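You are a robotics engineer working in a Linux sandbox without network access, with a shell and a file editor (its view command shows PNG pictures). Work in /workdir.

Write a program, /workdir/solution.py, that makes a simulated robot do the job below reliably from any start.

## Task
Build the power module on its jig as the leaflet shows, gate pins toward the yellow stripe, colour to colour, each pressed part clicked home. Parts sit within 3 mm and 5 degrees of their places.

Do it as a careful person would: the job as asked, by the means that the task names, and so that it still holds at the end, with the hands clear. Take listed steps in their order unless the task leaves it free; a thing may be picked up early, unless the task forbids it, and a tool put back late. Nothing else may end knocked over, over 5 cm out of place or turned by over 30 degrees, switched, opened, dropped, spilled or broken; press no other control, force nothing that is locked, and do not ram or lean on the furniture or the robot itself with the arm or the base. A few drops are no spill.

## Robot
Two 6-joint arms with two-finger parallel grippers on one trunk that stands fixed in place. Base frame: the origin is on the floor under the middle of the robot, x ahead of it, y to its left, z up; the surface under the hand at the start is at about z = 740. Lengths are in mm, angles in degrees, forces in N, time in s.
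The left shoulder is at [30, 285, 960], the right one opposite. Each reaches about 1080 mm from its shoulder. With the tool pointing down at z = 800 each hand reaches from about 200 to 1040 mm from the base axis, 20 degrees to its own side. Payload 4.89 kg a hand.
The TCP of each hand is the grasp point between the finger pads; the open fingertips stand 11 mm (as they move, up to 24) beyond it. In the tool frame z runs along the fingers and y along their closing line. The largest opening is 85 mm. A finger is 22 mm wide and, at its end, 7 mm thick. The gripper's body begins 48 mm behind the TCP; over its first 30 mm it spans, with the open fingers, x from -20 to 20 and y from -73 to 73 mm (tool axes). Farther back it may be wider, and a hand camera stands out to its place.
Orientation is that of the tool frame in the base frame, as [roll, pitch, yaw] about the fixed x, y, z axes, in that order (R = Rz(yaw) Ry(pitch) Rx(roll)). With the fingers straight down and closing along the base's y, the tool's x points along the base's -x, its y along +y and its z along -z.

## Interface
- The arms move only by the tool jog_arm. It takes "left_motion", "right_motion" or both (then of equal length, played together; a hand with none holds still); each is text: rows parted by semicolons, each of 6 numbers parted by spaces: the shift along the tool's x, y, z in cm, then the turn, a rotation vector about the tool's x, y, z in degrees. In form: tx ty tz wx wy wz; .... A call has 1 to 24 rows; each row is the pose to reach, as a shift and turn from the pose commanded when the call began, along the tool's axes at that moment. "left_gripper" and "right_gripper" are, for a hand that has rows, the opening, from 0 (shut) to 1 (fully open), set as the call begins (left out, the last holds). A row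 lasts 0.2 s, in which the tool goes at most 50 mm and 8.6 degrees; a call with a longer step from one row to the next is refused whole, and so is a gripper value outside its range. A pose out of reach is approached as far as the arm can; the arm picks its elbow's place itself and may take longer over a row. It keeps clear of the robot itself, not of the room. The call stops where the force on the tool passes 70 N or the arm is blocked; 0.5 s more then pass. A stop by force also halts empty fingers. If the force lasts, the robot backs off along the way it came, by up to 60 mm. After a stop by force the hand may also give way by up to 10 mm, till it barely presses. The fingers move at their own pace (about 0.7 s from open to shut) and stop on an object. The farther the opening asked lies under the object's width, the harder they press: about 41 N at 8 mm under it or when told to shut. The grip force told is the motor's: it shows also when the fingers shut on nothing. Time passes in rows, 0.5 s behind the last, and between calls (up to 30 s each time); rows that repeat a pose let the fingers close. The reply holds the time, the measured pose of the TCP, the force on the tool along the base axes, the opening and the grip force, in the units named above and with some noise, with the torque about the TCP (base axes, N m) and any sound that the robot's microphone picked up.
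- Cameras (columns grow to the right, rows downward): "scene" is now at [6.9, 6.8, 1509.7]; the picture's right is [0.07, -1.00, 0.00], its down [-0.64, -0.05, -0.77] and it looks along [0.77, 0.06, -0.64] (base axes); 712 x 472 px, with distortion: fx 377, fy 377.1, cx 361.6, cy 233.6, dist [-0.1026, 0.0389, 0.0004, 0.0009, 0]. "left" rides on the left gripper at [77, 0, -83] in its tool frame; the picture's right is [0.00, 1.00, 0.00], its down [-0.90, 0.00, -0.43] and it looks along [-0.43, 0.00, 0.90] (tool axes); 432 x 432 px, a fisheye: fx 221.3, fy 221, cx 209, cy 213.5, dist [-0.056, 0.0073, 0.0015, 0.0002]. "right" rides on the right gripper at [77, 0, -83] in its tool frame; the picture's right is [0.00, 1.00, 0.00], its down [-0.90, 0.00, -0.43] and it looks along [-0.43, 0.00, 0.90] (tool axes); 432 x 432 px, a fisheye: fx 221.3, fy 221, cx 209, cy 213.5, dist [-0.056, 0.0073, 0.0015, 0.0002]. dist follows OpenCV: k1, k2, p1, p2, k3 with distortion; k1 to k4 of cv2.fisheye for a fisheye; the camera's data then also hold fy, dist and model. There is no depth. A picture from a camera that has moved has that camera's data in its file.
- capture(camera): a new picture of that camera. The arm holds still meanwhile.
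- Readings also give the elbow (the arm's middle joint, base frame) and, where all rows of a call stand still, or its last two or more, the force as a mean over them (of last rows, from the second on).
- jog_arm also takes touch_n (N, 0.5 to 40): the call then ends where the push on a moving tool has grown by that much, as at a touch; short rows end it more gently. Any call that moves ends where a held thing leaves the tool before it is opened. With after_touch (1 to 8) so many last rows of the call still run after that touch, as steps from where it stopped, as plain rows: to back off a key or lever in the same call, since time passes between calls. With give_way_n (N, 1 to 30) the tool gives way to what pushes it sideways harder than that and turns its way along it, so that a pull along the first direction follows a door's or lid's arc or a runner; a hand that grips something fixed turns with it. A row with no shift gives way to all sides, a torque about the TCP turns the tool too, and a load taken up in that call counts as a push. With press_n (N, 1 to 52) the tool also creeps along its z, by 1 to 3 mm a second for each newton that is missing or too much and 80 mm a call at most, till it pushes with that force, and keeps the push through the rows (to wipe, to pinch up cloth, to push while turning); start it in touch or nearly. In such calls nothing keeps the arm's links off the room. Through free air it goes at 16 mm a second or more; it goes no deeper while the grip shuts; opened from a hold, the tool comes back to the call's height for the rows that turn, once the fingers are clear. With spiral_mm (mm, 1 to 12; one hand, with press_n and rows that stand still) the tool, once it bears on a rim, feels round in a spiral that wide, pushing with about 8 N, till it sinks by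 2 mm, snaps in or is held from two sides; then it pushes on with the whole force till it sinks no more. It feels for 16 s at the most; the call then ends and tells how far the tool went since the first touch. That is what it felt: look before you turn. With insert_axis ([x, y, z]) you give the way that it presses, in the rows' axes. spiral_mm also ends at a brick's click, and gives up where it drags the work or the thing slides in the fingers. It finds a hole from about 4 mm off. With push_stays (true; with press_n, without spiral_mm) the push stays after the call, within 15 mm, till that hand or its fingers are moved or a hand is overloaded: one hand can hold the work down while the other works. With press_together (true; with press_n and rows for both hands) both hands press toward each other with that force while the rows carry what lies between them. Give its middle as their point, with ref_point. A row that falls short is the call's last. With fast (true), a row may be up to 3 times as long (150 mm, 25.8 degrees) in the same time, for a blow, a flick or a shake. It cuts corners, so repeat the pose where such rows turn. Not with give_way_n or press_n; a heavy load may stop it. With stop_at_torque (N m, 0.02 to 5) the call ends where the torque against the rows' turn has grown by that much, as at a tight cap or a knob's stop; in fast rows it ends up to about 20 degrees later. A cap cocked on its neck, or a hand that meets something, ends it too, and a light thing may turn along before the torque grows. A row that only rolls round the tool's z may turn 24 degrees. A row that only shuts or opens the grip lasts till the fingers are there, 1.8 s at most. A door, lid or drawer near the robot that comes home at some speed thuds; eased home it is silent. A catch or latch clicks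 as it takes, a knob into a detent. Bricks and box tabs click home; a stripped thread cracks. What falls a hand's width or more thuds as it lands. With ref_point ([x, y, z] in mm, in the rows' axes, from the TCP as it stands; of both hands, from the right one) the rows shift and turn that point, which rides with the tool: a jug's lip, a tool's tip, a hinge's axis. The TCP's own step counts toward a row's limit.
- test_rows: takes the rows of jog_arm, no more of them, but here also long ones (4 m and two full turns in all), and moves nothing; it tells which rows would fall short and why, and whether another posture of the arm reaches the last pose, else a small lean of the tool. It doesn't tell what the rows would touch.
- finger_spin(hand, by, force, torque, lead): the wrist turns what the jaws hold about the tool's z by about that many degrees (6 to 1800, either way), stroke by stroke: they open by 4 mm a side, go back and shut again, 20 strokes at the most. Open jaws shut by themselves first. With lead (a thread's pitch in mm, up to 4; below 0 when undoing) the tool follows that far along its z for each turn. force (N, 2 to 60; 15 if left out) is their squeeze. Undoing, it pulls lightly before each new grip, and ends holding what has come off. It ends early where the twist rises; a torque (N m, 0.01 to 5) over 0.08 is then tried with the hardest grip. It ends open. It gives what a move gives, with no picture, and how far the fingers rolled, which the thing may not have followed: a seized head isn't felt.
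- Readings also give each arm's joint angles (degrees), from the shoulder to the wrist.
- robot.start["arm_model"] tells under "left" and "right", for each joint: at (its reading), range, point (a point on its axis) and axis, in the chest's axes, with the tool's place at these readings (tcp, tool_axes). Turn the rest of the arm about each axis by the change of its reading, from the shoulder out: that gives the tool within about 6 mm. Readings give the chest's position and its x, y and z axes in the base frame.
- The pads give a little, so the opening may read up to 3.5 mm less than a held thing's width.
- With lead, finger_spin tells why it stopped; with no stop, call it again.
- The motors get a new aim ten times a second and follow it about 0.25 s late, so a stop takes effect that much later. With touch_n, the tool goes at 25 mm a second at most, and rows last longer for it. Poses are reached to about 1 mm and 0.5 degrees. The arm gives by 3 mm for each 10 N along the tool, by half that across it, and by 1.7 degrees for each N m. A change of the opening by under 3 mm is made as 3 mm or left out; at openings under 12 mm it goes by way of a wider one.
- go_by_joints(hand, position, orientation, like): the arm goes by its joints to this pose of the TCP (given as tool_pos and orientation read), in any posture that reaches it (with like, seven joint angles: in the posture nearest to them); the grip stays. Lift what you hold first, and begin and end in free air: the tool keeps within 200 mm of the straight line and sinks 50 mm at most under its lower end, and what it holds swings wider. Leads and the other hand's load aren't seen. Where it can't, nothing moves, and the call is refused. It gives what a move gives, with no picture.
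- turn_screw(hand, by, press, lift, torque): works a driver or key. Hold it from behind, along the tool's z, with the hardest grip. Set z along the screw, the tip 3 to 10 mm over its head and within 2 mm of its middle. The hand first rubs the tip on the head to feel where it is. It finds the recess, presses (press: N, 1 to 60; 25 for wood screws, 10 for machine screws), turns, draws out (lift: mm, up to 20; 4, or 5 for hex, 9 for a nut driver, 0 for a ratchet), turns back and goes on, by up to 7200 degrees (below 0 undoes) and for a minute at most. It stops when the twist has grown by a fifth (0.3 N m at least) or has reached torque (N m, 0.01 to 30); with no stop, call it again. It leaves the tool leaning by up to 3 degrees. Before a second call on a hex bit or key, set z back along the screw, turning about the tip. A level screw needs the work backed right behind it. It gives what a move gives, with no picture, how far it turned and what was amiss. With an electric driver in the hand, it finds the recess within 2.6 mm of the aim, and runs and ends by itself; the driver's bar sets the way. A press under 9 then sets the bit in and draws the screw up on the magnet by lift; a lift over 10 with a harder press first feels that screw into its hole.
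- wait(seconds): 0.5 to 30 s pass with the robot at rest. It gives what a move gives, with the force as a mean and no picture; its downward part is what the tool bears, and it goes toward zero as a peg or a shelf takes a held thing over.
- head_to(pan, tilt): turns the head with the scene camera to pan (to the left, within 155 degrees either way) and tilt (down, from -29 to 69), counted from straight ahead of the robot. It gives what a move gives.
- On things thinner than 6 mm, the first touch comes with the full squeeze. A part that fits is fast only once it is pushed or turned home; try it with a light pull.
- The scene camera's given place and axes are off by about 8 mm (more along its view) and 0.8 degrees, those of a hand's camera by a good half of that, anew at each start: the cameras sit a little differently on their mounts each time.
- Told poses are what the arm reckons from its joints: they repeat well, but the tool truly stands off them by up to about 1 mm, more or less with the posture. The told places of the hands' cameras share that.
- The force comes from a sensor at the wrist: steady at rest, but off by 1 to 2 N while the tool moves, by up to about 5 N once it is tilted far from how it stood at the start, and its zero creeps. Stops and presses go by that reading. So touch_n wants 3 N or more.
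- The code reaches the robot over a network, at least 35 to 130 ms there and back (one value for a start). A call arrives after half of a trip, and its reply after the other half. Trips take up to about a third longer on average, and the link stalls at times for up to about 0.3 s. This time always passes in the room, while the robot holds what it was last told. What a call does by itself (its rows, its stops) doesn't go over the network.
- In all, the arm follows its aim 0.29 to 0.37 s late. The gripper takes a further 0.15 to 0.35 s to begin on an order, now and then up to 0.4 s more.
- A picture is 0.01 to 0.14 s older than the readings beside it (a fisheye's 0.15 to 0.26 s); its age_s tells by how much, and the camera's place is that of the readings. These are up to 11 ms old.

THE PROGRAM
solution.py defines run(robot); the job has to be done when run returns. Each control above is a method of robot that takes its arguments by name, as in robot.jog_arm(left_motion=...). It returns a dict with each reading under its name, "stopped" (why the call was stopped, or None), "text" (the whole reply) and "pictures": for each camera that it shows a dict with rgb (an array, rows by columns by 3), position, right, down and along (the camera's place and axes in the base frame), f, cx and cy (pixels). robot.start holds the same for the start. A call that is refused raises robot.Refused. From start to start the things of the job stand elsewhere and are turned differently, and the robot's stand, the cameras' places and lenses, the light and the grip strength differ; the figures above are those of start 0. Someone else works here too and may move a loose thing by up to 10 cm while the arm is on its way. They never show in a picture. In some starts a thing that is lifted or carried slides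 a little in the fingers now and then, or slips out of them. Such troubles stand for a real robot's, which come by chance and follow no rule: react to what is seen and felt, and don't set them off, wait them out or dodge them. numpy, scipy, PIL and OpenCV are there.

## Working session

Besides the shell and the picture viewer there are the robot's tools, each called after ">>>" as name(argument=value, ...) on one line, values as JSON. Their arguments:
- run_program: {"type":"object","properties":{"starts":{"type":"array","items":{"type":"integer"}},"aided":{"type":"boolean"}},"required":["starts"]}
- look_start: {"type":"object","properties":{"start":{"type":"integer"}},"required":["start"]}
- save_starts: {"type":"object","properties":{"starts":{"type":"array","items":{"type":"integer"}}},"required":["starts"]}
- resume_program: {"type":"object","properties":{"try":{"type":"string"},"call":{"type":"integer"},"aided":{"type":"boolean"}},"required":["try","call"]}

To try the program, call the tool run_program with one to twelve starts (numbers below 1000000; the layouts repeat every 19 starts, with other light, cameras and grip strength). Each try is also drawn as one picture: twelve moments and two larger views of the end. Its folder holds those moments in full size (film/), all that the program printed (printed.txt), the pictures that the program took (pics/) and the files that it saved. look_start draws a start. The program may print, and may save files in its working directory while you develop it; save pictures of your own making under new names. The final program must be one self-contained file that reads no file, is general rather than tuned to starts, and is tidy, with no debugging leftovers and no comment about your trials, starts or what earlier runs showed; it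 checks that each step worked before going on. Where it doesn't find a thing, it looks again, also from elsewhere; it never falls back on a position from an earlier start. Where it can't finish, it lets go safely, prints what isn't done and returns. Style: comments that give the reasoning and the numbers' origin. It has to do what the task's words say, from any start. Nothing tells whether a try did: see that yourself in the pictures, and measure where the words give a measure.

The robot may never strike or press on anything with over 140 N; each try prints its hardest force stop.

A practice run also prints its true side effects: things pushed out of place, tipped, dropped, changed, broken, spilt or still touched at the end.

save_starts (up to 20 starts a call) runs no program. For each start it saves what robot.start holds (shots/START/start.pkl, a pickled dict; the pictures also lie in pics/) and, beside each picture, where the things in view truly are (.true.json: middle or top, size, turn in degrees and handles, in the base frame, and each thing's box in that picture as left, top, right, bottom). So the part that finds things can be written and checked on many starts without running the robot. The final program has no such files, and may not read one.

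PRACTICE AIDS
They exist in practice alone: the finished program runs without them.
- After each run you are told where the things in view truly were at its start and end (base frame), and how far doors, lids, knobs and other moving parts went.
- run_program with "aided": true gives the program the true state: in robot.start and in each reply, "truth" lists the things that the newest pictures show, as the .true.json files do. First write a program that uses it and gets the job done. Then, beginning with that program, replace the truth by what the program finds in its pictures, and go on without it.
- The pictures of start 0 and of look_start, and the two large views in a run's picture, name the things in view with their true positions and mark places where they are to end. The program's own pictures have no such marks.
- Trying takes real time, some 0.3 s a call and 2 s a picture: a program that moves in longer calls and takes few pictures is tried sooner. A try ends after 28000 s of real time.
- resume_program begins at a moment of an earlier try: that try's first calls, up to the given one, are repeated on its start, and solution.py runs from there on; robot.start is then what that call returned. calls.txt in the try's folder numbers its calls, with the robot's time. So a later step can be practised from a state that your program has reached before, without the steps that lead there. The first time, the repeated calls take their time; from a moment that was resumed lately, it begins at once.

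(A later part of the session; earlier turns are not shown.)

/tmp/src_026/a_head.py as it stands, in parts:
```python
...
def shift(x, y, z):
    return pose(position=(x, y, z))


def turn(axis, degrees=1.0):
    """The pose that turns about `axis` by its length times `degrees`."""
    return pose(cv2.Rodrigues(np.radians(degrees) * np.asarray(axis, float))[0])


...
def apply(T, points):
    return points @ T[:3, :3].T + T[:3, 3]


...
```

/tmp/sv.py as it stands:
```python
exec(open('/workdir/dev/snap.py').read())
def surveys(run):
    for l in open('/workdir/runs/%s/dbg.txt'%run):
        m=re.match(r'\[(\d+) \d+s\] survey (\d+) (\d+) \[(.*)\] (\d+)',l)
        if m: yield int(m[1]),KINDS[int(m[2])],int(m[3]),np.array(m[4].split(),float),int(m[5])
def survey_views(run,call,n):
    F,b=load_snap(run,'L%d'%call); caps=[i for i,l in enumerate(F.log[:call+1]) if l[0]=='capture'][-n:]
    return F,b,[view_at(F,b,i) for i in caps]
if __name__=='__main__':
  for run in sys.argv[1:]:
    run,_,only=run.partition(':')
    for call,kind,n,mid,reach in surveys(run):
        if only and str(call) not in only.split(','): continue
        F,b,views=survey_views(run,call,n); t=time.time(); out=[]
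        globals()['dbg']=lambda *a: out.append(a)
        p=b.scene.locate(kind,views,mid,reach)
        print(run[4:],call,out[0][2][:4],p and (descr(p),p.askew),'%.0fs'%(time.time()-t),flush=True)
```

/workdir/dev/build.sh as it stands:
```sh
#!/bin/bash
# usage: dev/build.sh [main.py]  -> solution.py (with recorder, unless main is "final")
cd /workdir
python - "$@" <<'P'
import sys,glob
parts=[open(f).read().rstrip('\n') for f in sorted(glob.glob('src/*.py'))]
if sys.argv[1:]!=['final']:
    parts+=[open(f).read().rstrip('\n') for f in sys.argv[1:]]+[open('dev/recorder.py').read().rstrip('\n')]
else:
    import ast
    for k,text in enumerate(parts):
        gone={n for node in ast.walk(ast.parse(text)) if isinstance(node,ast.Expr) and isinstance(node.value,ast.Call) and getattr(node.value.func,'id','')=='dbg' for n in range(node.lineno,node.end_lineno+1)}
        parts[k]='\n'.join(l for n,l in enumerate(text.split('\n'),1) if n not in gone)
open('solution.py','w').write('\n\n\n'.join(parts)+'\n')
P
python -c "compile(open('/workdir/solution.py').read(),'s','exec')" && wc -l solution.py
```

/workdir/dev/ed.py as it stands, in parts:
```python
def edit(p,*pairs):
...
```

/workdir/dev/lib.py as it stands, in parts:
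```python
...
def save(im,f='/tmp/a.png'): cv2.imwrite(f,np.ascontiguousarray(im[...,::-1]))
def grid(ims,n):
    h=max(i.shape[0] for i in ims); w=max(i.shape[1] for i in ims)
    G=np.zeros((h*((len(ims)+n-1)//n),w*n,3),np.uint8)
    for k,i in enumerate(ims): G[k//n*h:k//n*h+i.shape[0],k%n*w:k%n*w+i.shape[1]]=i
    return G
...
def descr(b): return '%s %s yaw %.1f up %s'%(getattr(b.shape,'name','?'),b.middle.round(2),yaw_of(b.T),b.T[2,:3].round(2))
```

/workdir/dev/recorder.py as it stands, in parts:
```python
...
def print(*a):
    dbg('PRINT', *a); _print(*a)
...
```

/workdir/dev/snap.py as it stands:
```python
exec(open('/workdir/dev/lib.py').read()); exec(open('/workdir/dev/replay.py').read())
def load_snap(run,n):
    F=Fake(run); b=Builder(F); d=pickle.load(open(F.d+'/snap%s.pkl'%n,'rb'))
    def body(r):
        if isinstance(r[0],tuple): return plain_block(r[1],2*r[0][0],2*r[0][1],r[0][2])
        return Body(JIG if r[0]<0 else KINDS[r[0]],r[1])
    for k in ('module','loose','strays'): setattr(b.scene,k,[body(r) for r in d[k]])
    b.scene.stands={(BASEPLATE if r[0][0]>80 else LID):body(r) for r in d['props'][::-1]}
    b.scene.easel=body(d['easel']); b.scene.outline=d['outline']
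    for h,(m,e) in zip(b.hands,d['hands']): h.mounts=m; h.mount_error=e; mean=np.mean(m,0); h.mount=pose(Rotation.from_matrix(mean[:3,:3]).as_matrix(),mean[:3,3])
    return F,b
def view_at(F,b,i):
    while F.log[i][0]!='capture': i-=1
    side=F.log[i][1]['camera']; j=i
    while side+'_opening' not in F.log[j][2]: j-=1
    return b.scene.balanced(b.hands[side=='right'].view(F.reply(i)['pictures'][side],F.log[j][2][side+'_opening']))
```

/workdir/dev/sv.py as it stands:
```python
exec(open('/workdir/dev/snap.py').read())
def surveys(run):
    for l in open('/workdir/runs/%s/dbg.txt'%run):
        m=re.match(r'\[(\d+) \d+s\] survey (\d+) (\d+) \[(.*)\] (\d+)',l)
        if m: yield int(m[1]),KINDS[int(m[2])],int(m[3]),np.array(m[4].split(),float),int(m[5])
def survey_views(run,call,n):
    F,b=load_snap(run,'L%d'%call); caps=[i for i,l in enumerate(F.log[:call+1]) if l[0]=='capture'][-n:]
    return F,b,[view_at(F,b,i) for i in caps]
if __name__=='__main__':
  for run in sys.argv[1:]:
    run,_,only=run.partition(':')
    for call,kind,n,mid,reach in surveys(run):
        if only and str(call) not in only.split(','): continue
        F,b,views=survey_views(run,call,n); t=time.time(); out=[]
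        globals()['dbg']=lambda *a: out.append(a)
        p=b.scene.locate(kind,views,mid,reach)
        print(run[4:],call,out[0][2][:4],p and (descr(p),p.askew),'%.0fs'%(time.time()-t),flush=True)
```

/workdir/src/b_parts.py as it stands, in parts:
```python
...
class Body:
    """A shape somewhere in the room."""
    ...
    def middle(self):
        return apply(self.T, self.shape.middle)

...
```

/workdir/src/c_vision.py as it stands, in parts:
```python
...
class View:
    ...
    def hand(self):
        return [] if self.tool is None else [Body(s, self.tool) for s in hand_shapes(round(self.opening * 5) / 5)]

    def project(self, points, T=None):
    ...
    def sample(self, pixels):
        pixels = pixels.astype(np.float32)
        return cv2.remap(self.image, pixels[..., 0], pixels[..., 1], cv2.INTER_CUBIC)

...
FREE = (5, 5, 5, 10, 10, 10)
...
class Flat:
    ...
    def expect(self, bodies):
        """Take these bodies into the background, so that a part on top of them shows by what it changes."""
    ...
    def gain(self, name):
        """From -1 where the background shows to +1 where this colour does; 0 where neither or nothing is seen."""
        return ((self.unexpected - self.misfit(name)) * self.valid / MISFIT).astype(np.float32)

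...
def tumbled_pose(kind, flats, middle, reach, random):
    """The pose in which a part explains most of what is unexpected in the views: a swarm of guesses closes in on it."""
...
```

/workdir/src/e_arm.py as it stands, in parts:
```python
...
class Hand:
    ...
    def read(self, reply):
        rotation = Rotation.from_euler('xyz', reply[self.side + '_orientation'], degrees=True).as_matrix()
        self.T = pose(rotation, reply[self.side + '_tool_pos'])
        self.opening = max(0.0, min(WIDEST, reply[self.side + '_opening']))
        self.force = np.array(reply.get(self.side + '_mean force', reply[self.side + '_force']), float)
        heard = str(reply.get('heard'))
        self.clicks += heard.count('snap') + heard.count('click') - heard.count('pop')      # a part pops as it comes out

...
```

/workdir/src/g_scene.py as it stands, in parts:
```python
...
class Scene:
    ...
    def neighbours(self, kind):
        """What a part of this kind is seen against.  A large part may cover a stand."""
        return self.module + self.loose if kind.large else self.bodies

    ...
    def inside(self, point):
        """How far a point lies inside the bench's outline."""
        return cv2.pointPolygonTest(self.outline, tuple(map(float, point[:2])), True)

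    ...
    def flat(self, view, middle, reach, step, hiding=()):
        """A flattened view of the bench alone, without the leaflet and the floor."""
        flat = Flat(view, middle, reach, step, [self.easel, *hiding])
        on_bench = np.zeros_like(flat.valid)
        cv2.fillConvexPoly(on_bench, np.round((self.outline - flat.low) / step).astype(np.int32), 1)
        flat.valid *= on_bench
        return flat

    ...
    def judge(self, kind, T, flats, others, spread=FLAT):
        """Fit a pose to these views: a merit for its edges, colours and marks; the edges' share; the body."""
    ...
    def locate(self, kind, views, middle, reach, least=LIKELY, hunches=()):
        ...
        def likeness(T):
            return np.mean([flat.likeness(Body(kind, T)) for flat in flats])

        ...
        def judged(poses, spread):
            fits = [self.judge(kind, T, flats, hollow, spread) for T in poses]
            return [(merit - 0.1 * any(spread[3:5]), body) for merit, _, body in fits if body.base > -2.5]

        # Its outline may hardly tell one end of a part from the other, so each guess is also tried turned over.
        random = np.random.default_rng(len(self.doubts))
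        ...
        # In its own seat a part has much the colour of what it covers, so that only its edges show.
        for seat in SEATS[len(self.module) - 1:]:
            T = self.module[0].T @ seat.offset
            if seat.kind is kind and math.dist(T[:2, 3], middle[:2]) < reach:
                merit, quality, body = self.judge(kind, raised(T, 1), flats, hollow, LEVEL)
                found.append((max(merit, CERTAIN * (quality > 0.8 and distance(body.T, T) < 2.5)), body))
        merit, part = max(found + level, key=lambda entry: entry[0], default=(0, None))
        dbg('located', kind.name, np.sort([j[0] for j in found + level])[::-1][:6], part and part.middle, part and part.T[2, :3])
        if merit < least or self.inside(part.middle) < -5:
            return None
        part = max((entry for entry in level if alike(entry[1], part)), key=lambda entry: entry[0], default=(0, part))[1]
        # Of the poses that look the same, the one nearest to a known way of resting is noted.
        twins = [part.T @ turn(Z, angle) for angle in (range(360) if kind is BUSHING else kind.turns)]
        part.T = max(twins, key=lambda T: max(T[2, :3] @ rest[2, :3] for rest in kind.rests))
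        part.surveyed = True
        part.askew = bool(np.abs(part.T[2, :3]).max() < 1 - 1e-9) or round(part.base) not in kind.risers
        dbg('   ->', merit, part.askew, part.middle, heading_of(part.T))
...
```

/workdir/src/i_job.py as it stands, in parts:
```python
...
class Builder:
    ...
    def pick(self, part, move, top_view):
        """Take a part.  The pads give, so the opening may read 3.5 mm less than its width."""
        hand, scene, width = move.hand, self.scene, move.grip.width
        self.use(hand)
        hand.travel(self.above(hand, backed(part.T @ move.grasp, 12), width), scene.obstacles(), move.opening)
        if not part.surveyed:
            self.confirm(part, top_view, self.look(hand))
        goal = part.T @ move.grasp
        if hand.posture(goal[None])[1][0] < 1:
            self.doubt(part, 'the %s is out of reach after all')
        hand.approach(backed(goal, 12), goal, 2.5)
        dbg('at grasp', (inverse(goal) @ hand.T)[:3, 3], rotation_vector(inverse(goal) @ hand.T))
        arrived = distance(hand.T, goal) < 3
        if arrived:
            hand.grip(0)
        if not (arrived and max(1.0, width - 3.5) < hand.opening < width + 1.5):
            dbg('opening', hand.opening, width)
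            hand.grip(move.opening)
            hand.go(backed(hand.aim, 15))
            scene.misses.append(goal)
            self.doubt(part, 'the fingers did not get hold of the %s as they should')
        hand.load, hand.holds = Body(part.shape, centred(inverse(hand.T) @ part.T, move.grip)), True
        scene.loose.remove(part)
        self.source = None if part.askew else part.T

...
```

View /tmp/a.png

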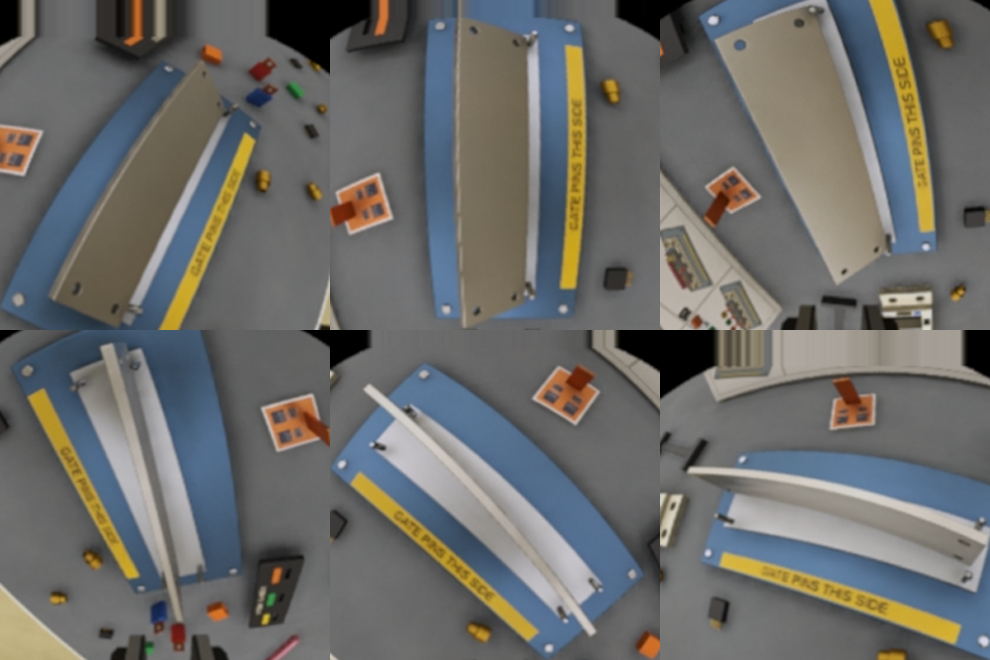

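```bash
cd /workdir; cat src/c_vision.py
```

```text
# ---------------------------------------------------------------------------------------------- seeing

PIXEL_GRID = np.stack(np.meshgrid(np.linspace(0.04, 0.96, 30), np.linspace(0.04, 0.96, 30)), -1).reshape(-1, 2)
SHADED_BENCH = 0.8              # beside a part, the bench shows between 0.6 and 1 of its brightness
MISFIT = 4.0                    # a colour that is two tolerances off counts as simply different


def told_pose(picture):
    u, _, vt = np.linalg.svd(np.array([picture['right'], picture['down'], picture['along']], float).T)
    return pose(u @ vt, picture['position'])


def trace(origin, rays, bodies):
    """Cast rays into the models: the distance to the first hit and the colour there (nan: not known)."""
    depth = np.full(len(rays), np.inf)
    colour = np.full((len(rays), 3), SHADED_BENCH, np.float32)
    for body in bodies:
        start, local = apply(inverse(body.T), origin), rays @ body.T[:3, :3]
        for solid in body.shape.solids:
            to_middle = (solid.low + solid.high) / 2 - start
            size = np.sum((solid.high - solid.low) ** 2) / 4
            near = np.flatnonzero((local @ to_middle) ** 2 >= to_middle @ to_middle - size)
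            if not len(near):
                continue
            slope = local[near] @ solid.normals.T
            with np.errstate(divide='ignore', invalid='ignore'):
                reach = (solid.offsets - solid.normals @ start) / slope
            entering = np.where(slope < 0, reach, -np.inf)
            enter, leave = entering.max(1), np.where(slope >= 0, reach, np.inf).min(1)
            hit = (enter < leave) & (enter > 0) & (enter < depth[near])
            depth[near[hit]] = enter[hit]
            if solid.colour is None:
                colour[near[hit]] = np.nan
            else:           # the light comes from above: an upright face is half as bright, or less if it shines
                up = np.clip(solid.normals @ body.T[2, :3], 0, 1)[entering[hit].argmax(1), None]
                shade = 0.38 + 0.66 * up ** 3 if solid.colour == 'brass' else 0.5 + 0.5 * up
                colour[near[hit]] = COLOURS[solid.colour] * shade
    return depth, colour


class View:
    """One picture with the pose of its camera, and the hand in front of it."""

    def __init__(self, picture, T, tool=None, opening=0.0):
        self.T, self.tool, self.opening = T, tool, opening
        self.image = picture['rgb'].astype(np.float32)
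        self.size = np.array(self.image.shape[1::-1])
        self.focal = np.array([picture['f'], picture['fy']])
        self.centre = np.array([picture['cx'], picture['cy']])
        self.lens, self.fisheye = np.array(picture['dist'], float), picture['model'] == 'fisheye'

    @property
    def eye(self):
        return self.T[:3, 3]

    @property
    def grain(self):
        """The millimetres that a pixel covers on the bench right below, at a focal length of some 230 pixels."""
        return (self.eye[2] - BENCH_Z) / 230

    @property
    def hand(self):
        return [] if self.tool is None else [Body(s, self.tool) for s in hand_shapes(round(self.opening * 5) / 5)]

    def project(self, points, T=None):
        T = self.T if T is None else T
        q, k = (points - T[:3, 3]) @ T[:3, :3], self.lens
        if self.fisheye:
            radius = np.maximum(np.hypot(q[..., 0], q[..., 1]), 1e-9)
            angle = np.arctan2(radius, q[..., 2])
            scale = angle * np.polyval([k[3], k[2], k[1], k[0], 1], angle ** 2) / radius
            return q[..., :2] * scale[..., None] * self.focal + self.centre
        a, b = q[..., 0] / q[..., 2], q[..., 1] / q[..., 2]
        r2 = a * a + b * b
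        scale = np.polyval([k[4], k[1], k[0], 1], r2)
        return np.stack([a * scale + 2 * k[2] * a * b + k[3] * (r2 + 2 * a * a),
                         b * scale + 2 * k[3] * a * b + k[2] * (r2 + 2 * b * b)], -1) * self.focal + self.centre

    def rays(self, pixels):
        matrix = np.array([[self.focal[0], 0, self.centre[0]], [0, self.focal[1], self.centre[1]], [0, 0, 1]])
        undistort = cv2.fisheye.undistortPoints if self.fisheye else cv2.undistortPoints
        flat = undistort(np.ascontiguousarray(pixels, float).reshape(-1, 1, 2), matrix, self.lens).reshape(-1, 2)
        return unit(np.c_[flat, np.ones(len(flat))]) @ self.T[:3, :3].T

    def shows(self, pixels, margin=3):
        """Whether pixels lie in the picture; a fisheye is black beyond 220 pixels from its middle."""
        inside = np.all((pixels > margin) & (pixels < self.size - 1 - margin), -1)
        return inside & (np.linalg.norm(pixels - self.centre, axis=-1) < 220 - margin) if self.fisheye else inside

    def sample(self, pixels):
        pixels = pixels.astype(np.float32)
        return cv2.remap(self.image, pixels[..., 0], pixels[..., 1], cv2.INTER_CUBIC)

    def balance(self, bodies, area):
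        """Scale the colours so that the bench, as seen inside `area` beside the known things, is (1, 1, 1)."""
        pixels = PIXEL_GRID * self.size
        pixels = pixels[self.shows(pixels)]
        rays = self.rays(pixels)
        points = self.eye + rays * ((BENCH_Z - self.eye[2]) / np.minimum(rays[:, 2:], -1e-6))
        bare = np.isinf(trace(self.eye, rays, self.hand + bodies)[0])
        inside = bare & np.all((points[:, :2] > area[0]) & (points[:, :2] < area[1]), 1)
        colours = self.sample(pixels[None, inside if inside.sum() > 10 else bare])[0]
        self.image /= np.maximum(np.median(colours, 0), 1)
        return self


# Fine fit: the picture is compared with the ray-traced model on short lines across the model's edges.

STEP = 0.5                      # pixels between the samples of such a line
LINE = np.arange(-6, 6.1, STEP)
BLUR = cv2.getGaussianKernel(9, 0.9 / STEP).T       # the cameras blur by about 0.9 pixels


def slopes(profiles):
    smooth = cv2.filter2D(profiles, -1, BLUR, borderType=cv2.BORDER_REPLICATE)
    return np.gradient(smooth, axis=1)


def peak(scores):
    """Index of each row's maximum, refined by a parabola and counted from the row's middle."""
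    rows, best = np.arange(len(scores)), np.clip(scores.argmax(1), 1, scores.shape[1] - 2)
    left, middle, right = scores[rows, best - 1], scores[rows, best], scores[rows, best + 1]
    fraction = np.clip((left - right) / np.minimum(2 * (left - 2 * middle + right), -1e-9), -1, 1)
    return best, best + fraction - scores.shape[1] // 2


class Edges:
    """Where a picture shows the edges of a body, searched within `reach` pixels of where they should be."""

    def __init__(self, view, body, others, reach):
        shape, R = body.shape, body.T[:3, :3]
        self.view = view
        to_eye = unit(apply(inverse(body.T), view.eye) - shape.points)
        front_1, front_2 = np.sum(shape.normals_1 * to_eye, 1) > 0, np.sum(shape.normals_2 * to_eye, 1) > 0
        points = apply(body.T, shape.points)
        pixels = view.project(points)
        chosen = np.flatnonzero(np.where(shape.outline, front_1 != front_2, front_1 | front_2)
                                & view.shows(pixels, reach + 4))
        bodies = [body] + [b for b in view.hand if b.shape is not shape] + [b for b in others if b is not body]
        if len(chosen):
            sight = points[chosen] - view.eye
            chosen = chosen[trace(view.eye, unit(sight), bodies)[0] > np.linalg.norm(sight, axis=1) - 0.5]
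        self.points, self.pixels, self.across = shape.points[chosen], pixels[chosen], np.zeros((len(chosen), 2))
        self.weights, self.expected = np.zeros(len(chosen)), 0
        if len(chosen):
            along = unit(view.project(points[chosen] + 0.1 * shape.tangents[chosen] @ R.T) - self.pixels)
            self.across = along[:, ::-1] * (-1, 1)
            self.search(along, bodies, reach)

    def search(self, along, bodies, reach):
        view, count = self.view, len(self.pixels)
        lines = self.pixels[:, None] + (LINE[:, None] + np.array([-STEP, STEP])[:, None, None, None] / 4) \
            * self.across[:, None]
        model = trace(view.eye, view.rays(lines), bodies)[1].reshape(2, count, len(LINE), 3).mean(0)
        known = ~np.isnan(model[:, 6:-6]).any((1, 2))
        model = slopes(cv2.filter2D(np.nan_to_num(model, nan=0.3), -1, BLUR, borderType=cv2.BORDER_REPLICATE))
        window = np.exp(-LINE ** 2 / 8)[:, None]            # heeds the two pixels on either side of the edge
        template = model * window
        strength = np.sqrt(np.sum(template * model, (1, 2)))
        extra = int(reach / STEP) + 1
        wide = np.arange(-len(LINE) // 2 + 1 - extra, len(LINE) // 2 + 1 + extra) * STEP
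        lines = self.pixels[:, None] + wide[:, None] * self.across[:, None]
        seen = slopes(sum(view.sample(lines + side * along[:, None]) for side in (-0.8, 0, 0.8)) / 3)

        def correlate(profiles):
            windows = np.lib.stride_tricks.sliding_window_view(profiles, len(LINE), axis=1)
            return windows, np.einsum('nkcl,nlc->nk', windows, template)

        windows, scores = correlate(seen)
        best, offset = peak(scores)
        # The window pulls the peak toward a neighbouring edge; the model matched with itself tells by how much.
        own = peak(correlate(np.pad(model, ((0, 0), (3, 3), (0, 0))))[1])[1]
        rows = np.arange(count)
        energy = np.sqrt(np.sum(windows[rows, best] ** 2 * window.T, (1, 2)))
        likeness = scores[rows, best] / np.maximum(energy * strength, 1e-9)
        useful = known & (strength > 0.06) & (np.abs(own) < 1)
        found = useful & (likeness > 0.6) & (energy > 0.25 * strength) & (np.abs(offset) < extra - 0.5)
        self.pixels = self.pixels + ((offset - own) * STEP)[:, None] * self.across
        self.weights = found * np.clip(np.minimum(energy, strength) / 0.25, 0, 1) * likeness ** 2
        self.expected = int(useful.sum())

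    def errors(self, T, camera=None):
        return np.sum((self.view.project(apply(T, self.points), camera) - self.pixels) * self.across, 1)

    def residuals(self, T, camera=None):
        return (self.errors(T, camera) * self.weights)[self.weights > 0]


def solve(residuals, count, reach):
    """Robust least squares from zero; errors beyond a sixth of the search's reach count less and less."""
    return least_squares(residuals, np.zeros(count), loss='cauchy', f_scale=reach / 6, max_nfev=25, xtol=1e-3).x


# How far a fit may stray, as (x, y, z, about x, about y, about z); zero holds that freedom fast.
FLAT = (5, 5, 0, 0, 0, 10)
HELD_FAST = (0, 0, 0, 0, 0, 0)
LEVEL = (2, 2, 2, 0, 0, 2)
FREE = (5, 5, 5, 10, 10, 10)


def fit(body, views, others, spread, axes=np.eye(3), reaches=(4, 2.5, 1.5), riders=()):
    """The pose that lays the edges of a body, and of the `riders` fixed to it, on those in the views.

    Also returns the share of the edges that agree.
    """
    spread, group = np.array(spread, float), [body, *riders]
    free, change = spread > 0, np.zeros(6)
    others = [b for b in others if b not in group]

    def motion(step):
        total = change.copy()
        total[free] += step
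        return nudged(np.eye(4), np.r_[axes @ total[:3], axes @ total[3:]], body.middle)

    for reach in reaches:
        moved = [Body(b.shape, motion(0) @ b.T) for b in group]
        edge_sets = [(Edges(view, now, moved + others, reach), b.T) for view in views for b, now in zip(group, moved)]

        def residuals(step):
            M = motion(step)        # straying by the whole spread weighs like one edge point 0.3 pixels off
            return np.concatenate([edges.residuals(M @ T) for edges, T in edge_sets]
                                  + [0.3 * (change[free] + step) / spread[free]])

        if free.any():
            change[free] += solve(residuals, free.sum(), reach)
    M = motion(0)
    found = sum(np.sum((edges.weights > 0) & (np.abs(edges.errors(M @ T)) < 1)) for edges, T in edge_sets)
    return M @ body.T, found / max(8, sum(edges.expected for edges, _ in edge_sets))


def shading(body, view):
    """Evidence from the faint marks that face the camera: from -1 for each that is absent to 1 for each that shows."""
    evidence = 0.0
    for normal, dark, light, contrast in body.shape.shades:
        dark, light = apply(body.T, np.array(dark, float)), apply(body.T, np.array(light, float))
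        facing = (body.T[:3, :3] @ normal) @ unit(view.eye - dark.mean(0))
        if facing > 0.4:
            dark, light = (view.sample(view.project(points)[None]).mean() for points in (dark, light))
            evidence += facing * np.clip((1 - dark / light) / contrast - 1, -1, 1)
    return evidence


# Coarse search: the picture is laid flat on the bench and matched with the parts' coloured silhouettes.

# Least and most brightness of the dull colours, as multiples of the bench's.  Black parts shine up to 0.7.
SHADES = {'bench': (0.80, 1.25), 'black': (0.1, 0.68), 'well': (0.15, 0.8), 'hole': (0.05, 0.55),
          'cream': (1.25, 2.6), 'silver': (1.33, 2.6), 'nickel': (1.2, 2.6), 'pink': (0.75, 2.1)}


def misfit(image, name):
    """How unlike a colour each pixel is.  Shade and a blur with grey are forgiven, a wrong hue is not."""
    colour, light = COLOURS[name], image.mean(-1)
    darkest, brightest = SHADES.get(name, (0.25 * colour.mean(), 1.35 * colour.mean()))
    tint, tints = colour / colour.mean() - 1, image - light[..., None]
    depth = np.clip(tints @ tint / (tint @ tint + 1e-3), 0.5 * light, 1.4 * light)
    tolerance = 0.03 + 0.05 * light + 0.08 * depth * np.linalg.norm(tint)
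    if name == 'black':             # a black face in the shade takes on the colour of what lies before it
        tolerance += 0.35 * np.maximum(0.4 - light, 0)
    return np.minimum(np.sum((tints - depth[..., None] * tint) ** 2, -1) / tolerance ** 2
                      + ((light - np.clip(light, darkest, brightest)) / (0.02 + 0.06 * light)) ** 2, MISFIT)


class Flat:
    """Part of a view, projected on the bench.  Columns run along the base's x, rows along its y."""

    def __init__(self, view, middle, reach, step, hiding=()):
        self.view, self.low, self.step = view, np.array(middle[:2], float) - reach, step
        x, y = np.meshgrid(*(low + np.arange(0, 2 * reach, step) for low in self.low))
        self.points = np.stack([x, y, np.full_like(x, BENCH_Z)], -1).astype(float)
        pixels = view.project(self.points)
        self.valid = view.shows(pixels).astype(np.uint8)
        rays = unit(self.points[1::3, 1::3] - view.eye)
        hidden = np.isfinite(trace(view.eye, rays.reshape(-1, 3), view.hand)[0]).reshape(rays.shape[:2])
        self.valid[cv2.dilate(cv2.resize(hidden.astype(np.uint8), x.shape[::-1]), np.ones((5, 5))) > 0] = 0
        for body in hiding:
            self.hide(body)
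        self.image = self.evened(view.sample(pixels))
        self.misfit = functools.lru_cache(maxsize=None)(lambda name: misfit(self.image, name))
        self.unexpected = self.misfit('bench')

    def evened(self, image):
        """The image without the soft shadows and the sheen, which spread over 20 mm and more."""
        light = image.mean(-1)
        grey = (self.valid > 0) & (np.ptp(image, axis=-1) < 0.15 * light) & (light > 0.7) & (light < 1.35)
        small = cv2.resize(np.dstack([image, np.ones_like(light)]) * grey[..., None], None, fx=0.25, fy=0.25,
                           interpolation=cv2.INTER_AREA)
        small = cv2.GaussianBlur(small, (0, 0), 20 / self.step / 4) + 0.005
        return image / cv2.resize(small[..., :3] / small[..., 3:], light.shape[::-1])

    def cells(self, points):
        """Where points in the room fall in this image, as (column, row)."""
        eye = self.view.eye
        scale = (eye[2] - BENCH_Z) / np.maximum(eye[2] - points[..., 2:], 1)
        return (eye[:2] + (points[..., :2] - eye[:2]) * scale - self.low) / self.step

    def paint(self, image, body, value_of, corner=(0, 0)):
        """Fill the outline of each of the body's solids, the highest last."""
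        placed = [(apply(body.T, solid.corners), solid) for solid in body.shape.solids]
        for corners, solid in sorted(placed, key=lambda item: item[0][:, 2].max() + item[1].mark):
            if not solid.mark or body.T[2, 2] > 0.5:
                cells = self.cells(corners) - corner
                middle = cells.mean(0)          # the fill takes in its border: draw it in by 0.4 cells
                cells -= 0.4 * unit(cells - middle)
                cv2.fillConvexPoly(image, cv2.convexHull(np.round(cells * 16).astype(np.int32)), value_of(solid),
                                   shift=4)

    def silhouette(self, body, grown=0.0):
        mask = np.zeros_like(self.valid)
        self.paint(mask, body, lambda solid: 1)
        return cv2.dilate(mask, np.ones((2 * round(grown / self.step) + 1,) * 2)) > 0

    def hide(self, body):
        self.valid[self.silhouette(body, 1.5)] = 0

    def expect(self, bodies):
        """Take these bodies into the background, so that a part on top of them shows by what it changes."""
        names, labels = list(COLOURS), np.zeros_like(self.valid)
        for body in bodies:
            self.paint(labels, body, lambda solid: names.index(solid.colour or 'bench'))
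        areas = {names[i]: cv2.dilate(np.uint8(labels == i), np.ones((3, 3))) for i in np.unique(labels)}
        self.unexpected = np.min([np.where(area, self.misfit(name), MISFIT) for name, area in areas.items()], 0)
        return self

    def shows(self, place):
        column, row = np.round((place - self.low) / self.step).astype(int)
        return self.valid[row, column] > 0

    def gain(self, name):
        """From -1 where the background shows to +1 where this colour does; 0 where neither or nothing is seen."""
        return ((self.unexpected - self.misfit(name)) * self.valid / MISFIT).astype(np.float32)

    def in_sight(self, body):
        """The share of a body's outline that this view shows."""
        whole = cv2.contourArea(cv2.convexHull(self.cells(apply(body.T, body.shape.corners)).astype(np.float32)))
        return np.count_nonzero(self.silhouette(body) * self.valid) / whole

    def likeness(self, body, only=None):
        """How far the body's outline is filled with its colours, or `only` one (1), rather than bare bench (-1)."""
        names = sorted({solid.colour for solid in body.shape.solids})
        labels = np.zeros_like(self.valid)
        self.paint(labels, body, lambda solid: (names.index(solid.colour) + 1) * (only in (None, solid.colour)))
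        return sum(self.gain(name)[labels == i + 1].sum() for i, name in enumerate(names)) \
            / max(1, np.count_nonzero(labels * self.valid))

    def seeds(self, kind):
        """Middles of the patches that have the kind's colour and could be as large as it."""
        sizes, footprint = np.sort(kind.high - kind.low), np.prod((kind.high - kind.low)[:2])
        mask = (self.gain(kind.colour) > 0.3).astype(np.uint8)
        mask = cv2.morphologyEx(mask, cv2.MORPH_CLOSE, np.ones((3, 3)))
        seeds = []
        for width in (7, 1):        # first without the thin shadows that may join a dark part to its neighbours
            cores = cv2.morphologyEx(mask, cv2.MORPH_OPEN, np.ones((math.ceil(width / self.step) | 1,) * 2))
            _, _, stats, middles = cv2.connectedComponentsWithStats(cores)
            seeds += [place for area, place in zip(stats[1:, 4] * self.step ** 2, self.low + middles[1:] * self.step)
                      if 0.2 * footprint < area < 6 * sizes[1] * sizes[2]
                      and all(math.dist(place, seed) > 4 for seed in seeds)]
        return seeds

    def match(self, kind, seed, heights=None, slack=None):
        """The best resting poses of a kind near a seed: a list of (explained mm2, share explained, pose)."""
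        names = sorted({solid.colour for solid in kind.solids})
        half = int((1.45 * kind.radius + 6) / self.step) + 2
        slack = int((0.35 * kind.radius + 3 if slack is None else slack) / self.step) + 1
        middle = np.round((seed - self.low) / self.step).astype(int)
        maps = [cv2.getRectSubPix(np.pad(self.gain(name), 1), (2 * (half + slack) + 1,) * 2, tuple(middle + 1.0))
                for name in names]
        ring_map = -np.maximum(maps[names.index(kind.colour)], 0)       # its colour must not go on around it
        eye, results = self.view.eye, []
        for rest, height in itertools.product(kind.rests, heights or kind.risers):
            shrink = 1 - (apply(kind.resting(rest, 0, 0, 0, height), kind.middle)[2] - BENCH_Z) / (eye[2] - BENCH_Z)
            place = eye[:2] + (self.low + middle * self.step - eye[:2]) * shrink

            def tried(yaw):
                T = kind.resting(rest, *place, yaw, height)
                labels = np.zeros((2 * half + 1,) * 2, np.uint8)
                self.paint(labels, Body(kind, T), lambda solid: names.index(solid.colour) + 1, middle - half)
                ring = (cv2.dilate(labels, np.ones((5, 5))) > 0) & (labels == 0)
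                score = sum(cv2.matchTemplate(gain, mask.astype(np.float32), cv2.TM_CCORR) for gain, mask in
                            [(ring_map, ring)] + [(gain, labels == i + 1) for i, gain in enumerate(maps)])
                _, best, _, cell = cv2.minMaxLoc(score)
                T = shift(*(np.array(cell) - slack) * self.step * shrink, 0) @ T
                return best * self.step ** 2, best / max(1, np.count_nonzero(labels)), T, yaw

            span = 360 if abs(rest[2, 2]) < 0.5 else (kind.turns + (360,))[1]
            coarse = 15 if kind.radius < 40 else 7.5
            best = max(map(tried, np.arange(0, span, coarse)), key=lambda r: r[0])
            yaws = [best[3] + d for d in (0, -coarse / 3, coarse / 3)]
            for turned in range(0, span, 90):       # the sides of a part may differ little
                results.append(max((tried(yaw + turned) for yaw in yaws), key=lambda r: r[0])[:3])
        return sorted(results, key=lambda r: -r[0])


# Search in all six freedoms, for a part that has fallen on something.

@functools.lru_cache(maxsize=None)
def surface(kind, count=50):
    """Points on a part as it shows from its six sides: their places, their normals times their areas, their colours."""
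    random, size, rows = np.random.default_rng(0), kind.high - kind.low, []
    for normal in np.vstack([np.eye(3), -np.eye(3)]):
        eye, area = kind.middle + 5000 * normal, size.prod() / abs(size @ normal) / count
        rays = unit(random.uniform(kind.low, kind.high, (count, 3)) - eye)
        depths = np.array([trace(eye, rays, [Body(Shape([solid], 1e4), np.eye(4))])[0] for solid in kind.solids])
        for ray, depth, solid in zip(rays, depths.min(0), np.take(kind.solids, depths.argmin(0))):
            if np.isfinite(depth):
                weight = area * (4 if solid.colour == kind.telltale else 1)
                rows.append((eye + depth * ray - kind.middle, normal * weight, list(COLOURS).index(solid.colour)))
    return tuple(map(np.array, zip(*rows)))


def tumbled_pose(kind, flats, middle, reach, random):
    """The pose in which a part explains most of what is unexpected in the views: a swarm of guesses closes in on it."""
    points, normals, colours = surface(kind)
    used, colours = np.unique(colours, return_inverse=True)
    names = [list(COLOURS)[index] for index in used]
    gains = [np.array([flat.gain(name) for name in names]) for flat in flats]

    def shown(flat, gain, places, colour):
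        cells = np.clip(np.round(flat.cells(places)).astype(int), 0, len(flat.valid) - 1)
        return gain[colour, cells[..., 1], cells[..., 0]]

    def scores(places, turns):
        placed = places[:, None] + points @ turns.transpose(0, 2, 1)
        score = np.minimum(placed[..., 2].min(1) - BENCH_Z + 2, 0) * 20 * kind.radius       # not through the bench
        for flat, gain in zip(flats, gains):
            facing = np.einsum('nij,ni->nj', turns, unit(flat.view.eye - places)) @ normals.T
            score += np.sum(np.maximum(facing, 0) * shown(flat, gain, placed, colours), 1)
        return score

    # It begins at points that have the part's colour in every view, half of the guesses lying as the part can rest.
    places = random.uniform((*(middle[:2] - reach), BENCH_Z), (*(middle[:2] + reach), BENCH_Z + 75), (300000, 3))
    colour = names.index(kind.telltale or kind.colour)
    places = places[np.argsort(-sum(shown(flat, gain, places, colour) for flat, gain in zip(flats, gains)))[:3000]]
    rests = np.array([(turn(Z, random.uniform(0, 360)) @ kind.rests[i % len(kind.rests)])[:3, :3] for i in range(1500)])
    tumbled = rests if kind.large else Rotation.random(1500, random).as_matrix()
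    turns = random.permutation(np.concatenate([rests, tumbled]))
    for scale in 0.78 ** np.arange(14):
        places = places + random.normal(0, 0.3 * scale * kind.radius, places.shape) * (1, 1, 0.3 if kind.large else 1)
        turns = Rotation.from_rotvec(random.normal(0, 0.3 * scale, places.shape)).as_matrix() @ turns
        score = np.concatenate(list(map(scores, np.split(places, 10), np.split(turns, 10))))    # lots spare memory
        best = np.repeat(np.argsort(-score)[:200], 15)
        places, turns = places[best], turns[best]
    return pose(turns[0], places[0]) @ shift(*-kind.middle)
```

```bash
cd /workdir; python3 - <<'E'
exec(open('dev/ed.py').read())
edit('src/c_vision.py',("""    tumbled = rests if kind.large else Rotation.random(1500, random).as_matrix()
""","""    tumbled = Rotation.random(1500, random).as_matrix()
    if kind.large:              # too long to do more than roll about its length
        tumbled = rests @ Rotation.from_euler('x', random.uniform(-90, 90, (1500, 1)), degrees=True).as_matrix()
"""))
E
cat dev/lib.py | head -30; dev/build.sh dev/m2.py; python3 /tmp/sv.py 028_start44:9,15,31,39,49,55
```

```text
import re,glob,os,pickle,json,time,sys
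for _f in sorted(glob.glob('/workdir/src/*.py')): exec(compile(open(_f).read(),_f,'exec'))
np.set_printoptions(precision=2,suppress=True,linewidth=170)
def loadpic(f):
    f=f[:-4] if f.endswith('.png') else f
    d=json.load(open(f+'.json')); d['rgb']=cv2.imread(f+'.png')[...,::-1].copy(); return d
def save(im,f='/tmp/a.png'): cv2.imwrite(f,np.ascontiguousarray(im[...,::-1]))
def grid(ims,n):
    h=max(i.shape[0] for i in ims); w=max(i.shape[1] for i in ims)
    G=np.zeros((h*((len(ims)+n-1)//n),w*n,3),np.uint8)
    for k,i in enumerate(ims): G[k//n*h:k//n*h+i.shape[0],k%n*w:k%n*w+i.shape[1]]=i
    return G
def u8(im): return np.ascontiguousarray(np.clip(im*105,0,255).astype(np.uint8))
def overlay(view,bodies,others=(),centre=None,half=None,size=400,text='',reach=1.5):
    px=view.project(apply(bodies[0].T,bodies[0].shape.corners))
    c=(px.min(0)+px.max(0))/2 if centre is None else centre
    h=max(np.ptp(px,axis=0).max()*.7,25) if half is None else half
    k=size/2/h; M=np.array([[k,0,size/2-k*c[0]],[0,k,size/2-k*c[1]]])
    im=u8(cv2.warpAffine(view.image,M,(size,size),flags=cv2.INTER_CUBIC))
    for b in bodies:
        e=Edges(view,b,[o for o in list(others)+list(bodies) if o is not b],reach); p=view.project(apply(b.T,e.points))@M[:,:2].T+M[:,2]
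        for q,w,er in zip(p,e.weights,e.errors(b.T)): cv2.circle(im,(int(q[0]*16),int(q[1]*16)),20,(0,255,0) if w>0 and abs(er)<1 else (255,0,255),-1,cv2.LINE_AA,4)
    cv2.putText(im,text,(3,15),0,.5,(255,255,0),1,cv2.LINE_AA); return im
def yaw_of(T):
    a=T[:3,0] if abs(T[2,0])<.7 else -T[:3,2]
    return math.degrees(math.atan2(a[1],a[0]))
def descr(b): return '%s %s yaw %.1f up %s'%(getattr(b.shape,'name','?'),b.middle.round(2),yaw_of(b.T),b.T[2,:3].round(2))
2182 solution.py
start44 9 [0.86 0.86 0.86 0.86] ('baseplate [827.95 104.52 775.15] yaw -89.9 up [0.   0.64 0.77]', True) 9s
start44 15 [0.82 0.82 0.8  0.8 ] ('baseplate [828.03 104.26 775.37] yaw 90.2 up [-0.    0.65 -0.76]', True) 10s
start44 31 [ 0.   -0.26 -0.39 -0.46] None 6s
start44 39 [ 0.   -0.35 -0.4 ] None 6s
start44 49 [ 0.   -0.24 -0.39] None 6s
start44 55 [ 0.12  0.12  0.   -0.05] None 7s
```

```bash
cd /workdir; cat > /tmp/t.py <<'E'
exec(open('/tmp/sv.py').read().split("if __name__")[0])
ims=[]
for c in (31,39):
    call,kind,n,mid,reach=[s for s in surveys('028_start44') if s[0]==c][0]; F,b,views=survey_views('028_start44',call,n); sc=b.scene
    flats=[sc.flat(v,mid,reach+kind.radius+70,2.0).expect(sc.props+sc.module+sc.loose) for v in views]
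    for s in (90,-90):
        T=shift(823,107,784)@turn(Z,85)@turn(X,s)@shift(*-kind.middle)
        m,q,body=sc.judge(kind,T,flats,sc.neighbours(kind),FREE); print([f.likeness(Body(kind,T)) for f in flats],m,q,descr(body))
    r=np.random.default_rng(0)
    for i in range(3): print(descr(Body(kind,tumbled_pose(kind,flats,mid,reach,r))))
    for f in flats:
        g=f.gain('nickel'); ims.append(cv2.resize(np.dstack([np.uint8(127+127*g)]*3),(330,330),interpolation=cv2.INTER_NEAREST))
    v=views[2]; print(v.sample(v.project(apply(body.T,np.array([[x,0,2.5] for x in range(-80,81,40)])))[None]))
save(grid(ims,3))
E
python3 /tmp/t.py
```

```text
[np.float64(0.07535191306210967), np.float64(0.22712659014771316), np.float64(0.13042506071966636)] 0.7237233431002107 0.7576601671309192 baseplate [822.35 107.35 783.06] yaw 85.2 up [-0.    1.   -0.02]
[np.float64(0.07535191306210967), np.float64(0.22712659014771316), np.float64(0.13042506071966636)] 0.7277920356851065 0.793918918918919 baseplate [822.86 107.13 783.14] yaw 85.2 up [-0.01 -1.    0.  ]
baseplate [619.13 -29.05 818.04] yaw -81.9 up [ 0.65 -0.63  0.42]
baseplate [676.   -23.78 837.19] yaw -66.1 up [ 0.43  0.88 -0.21]
baseplate [640.62 -34.11 798.54] yaw -74.3 up [0.22 0.97 0.11]
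[[[1.25 1.21 1.12]
  [1.42 1.39 1.3 ]
  [1.46 1.42 1.34]
  [1.33 1.28 1.2 ]
  [0.77 0.77 0.73]]]
[np.float64(0.05002905009391899), np.float64(0.14237039938740348), np.float64(0.08772112453804892)] 0.5897994393403536 0.7835616438356164 baseplate [822.49 106.67 782.85] yaw 85.2 up [-0.    1.   -0.02]
[np.float64(0.05002905009391899), np.float64(0.14237039938740348), np.float64(0.08772112453804892)] 0.590067155401327 0.7979094076655052 baseplate [822.78 106.68 782.97] yaw 85.2 up [-0.   -1.    0.01]
baseplate [992.54 189.71 796.74] yaw 129.9 up [-0.06  0.98 -0.17]
baseplate [1002.92  192.74  789.39] yaw 120.7 up [-0.22  0.9  -0.39]
baseplate [986.69 202.02 777.42] yaw -71.5 up [ 0.07 -0.85 -0.52]
[[[1.22 1.17 1.1 ]
  [1.41 1.36 1.28]
  [1.42 1.38 1.29]
  [1.39 1.34 1.26]
  [1.05 1.03 0.98]]]
```

View /tmp/a.png

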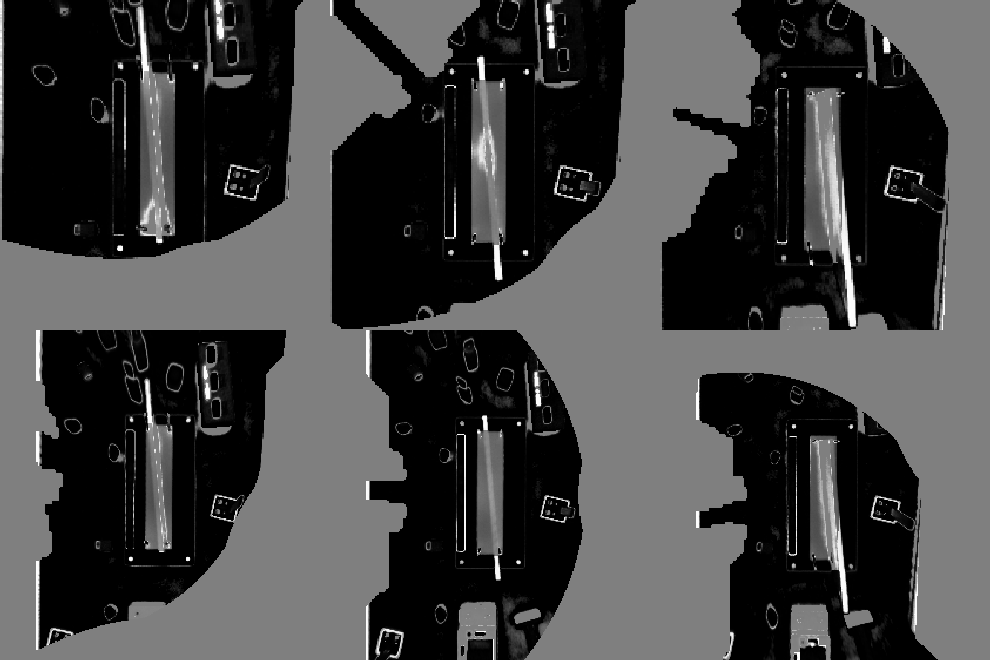

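```bash
cd /workdir; python3 - <<'E'
exec(open('dev/ed.py').read())
edit('src/c_vision.py',("""    tumbled = Rotation.random(1500, random).as_matrix()
    if kind.large:              # too long to do more than roll about its length
        tumbled = rests @ Rotation.from_euler('x', random.uniform(-90, 90, (1500, 1)), degrees=True).as_matrix()
""","""    tumbled = rests if kind.large else Rotation.random(1500, random).as_matrix()
"""),
("""        turns = Rotation.from_rotvec(random.normal(0, 0.3 * scale, places.shape)).as_matrix() @ turns
""","""        places[:, :2] = np.clip(places[:, :2], middle[:2] - reach - 30, middle[:2] + reach + 30)
        turns = Rotation.from_rotvec(random.normal(0, 0.3 * scale, places.shape)).as_matrix() @ turns
"""))
edit('src/g_scene.py',("""            return [(merit - 0.1 * any(spread[3:5]), body) for merit, _, body in fits if body.base > -2.5]
""","""            return [(merit - 0.1 * any(spread[3:5]), body) for merit, _, body in fits
                    if body.base > -2.5 and self.inside(body.middle) > -5]
"""),("if merit < least or self.inside(part.middle) < -5:","if merit < least:"))
edit('src/i_job.py',("""        if not (arrived and max(1.0, width - 3.5) < hand.opening < width + 1.5):
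""","""        wedged = 5 * (part.askew and part.shape.plate)      # between the jig's pins it cannot turn to fit the pads
        if not (arrived and max(1.0, width - 3.5) < hand.opening < width + 1.5 + wedged):
"""))
E
python3 dev/mkresume.py 026_start44 83 L91
```

```text
2204 solution.py
```

>>> resume_program(try="026_start44", call=83)

```text
start 44: the program ran to its end; ended at 382 s after 88 calls; force stops 0; side effects: none; picture: runs/029_start44/film.png
truly, at the start (base frame, mm): module baseplate middle [901.0, 368.0, 754.0], turned -107.0 degrees; case frame middle [800.0, 390.0, 749.0], turned -90.0 degrees; die substrate middle [773.0, 554.0, 758.0], turned 138.0 degrees; die substrate middle [929.0, 127.0, 758.0], turned -76.0 degrees; die substrate middle [651.0, 354.0, 758.0], turned 13.0 degrees; corner bushing middle [743.0, 39.0, 747.0], turned 13.0 degrees; corner bushing middle [680.0, -178.0, 747.0], turned -24.0 degrees; corner bushing middle [738.0, 300.0, 747.0], turned 148.0 degrees; corner bushing middle [678.0, -7.0, 747.0], turned -113.0 degrees; gate pin header middle [726.0, 189.0, 743.0], turned -88.0 degrees; gate pin header middle [738.0, -253.0, 743.0], turned 150.0 degrees; gate pin header middle [694.0, -101.0, 743.0], turned 146.0 degrees; red supply terminal middle [789.0, -114.0, 759.0], turned -114.0 degrees; blue supply terminal middle [779.0, -59.0, 759.0], turned -62.0 degrees; module lid middle [909.0, -65.0, 755.0], turned -95.0 degrees; orange lug cover middle [844.0, -89.0, 745.0], turned -71.0 degrees
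truly, at the end (base frame, mm): module baseplate middle [820.0, 99.0, 760.0], turned 90.0 degrees; case frame middle [800.0, 390.0, 749.0], turned -90.0 degrees; die substrate middle [773.0, 554.0, 758.0], turned 138.0 degrees; die substrate middle [929.0, 127.0, 758.0], turned -76.0 degrees; die substrate middle [651.0, 354.0, 758.0], turned 13.0 degrees; corner bushing middle [712.0, 66.0, 747.0], turned 59.0 degrees; corner bushing middle [738.0, 300.0, 747.0], turned 148.0 degrees; corner bushing middle [678.0, -7.0, 747.0], turned -113.0 degrees; gate pin header middle [726.0, 189.0, 743.0], turned -88.0 degrees; red supply terminal middle [789.0, -114.0, 759.0], turned -114.0 degrees; blue supply terminal middle [779.0, -59.0, 759.0], turned -62.0 degrees; module lid middle [909.0, -62.0, 755.0], turned -96.0 degrees; orange lug cover middle [844.0, -88.0, 745.0], turned -71.0 degrees; green lug cover middle [731.0, -156.0, 745.0], turned 159.0 degrees; shorting bar middle [940.0, -260.0, 746.0], turned -115.0 degrees; lid rest middle [909.0, -65.0, 746.0], turned -95.0 degrees
the baseplate slipped out of the fingers
ok
```

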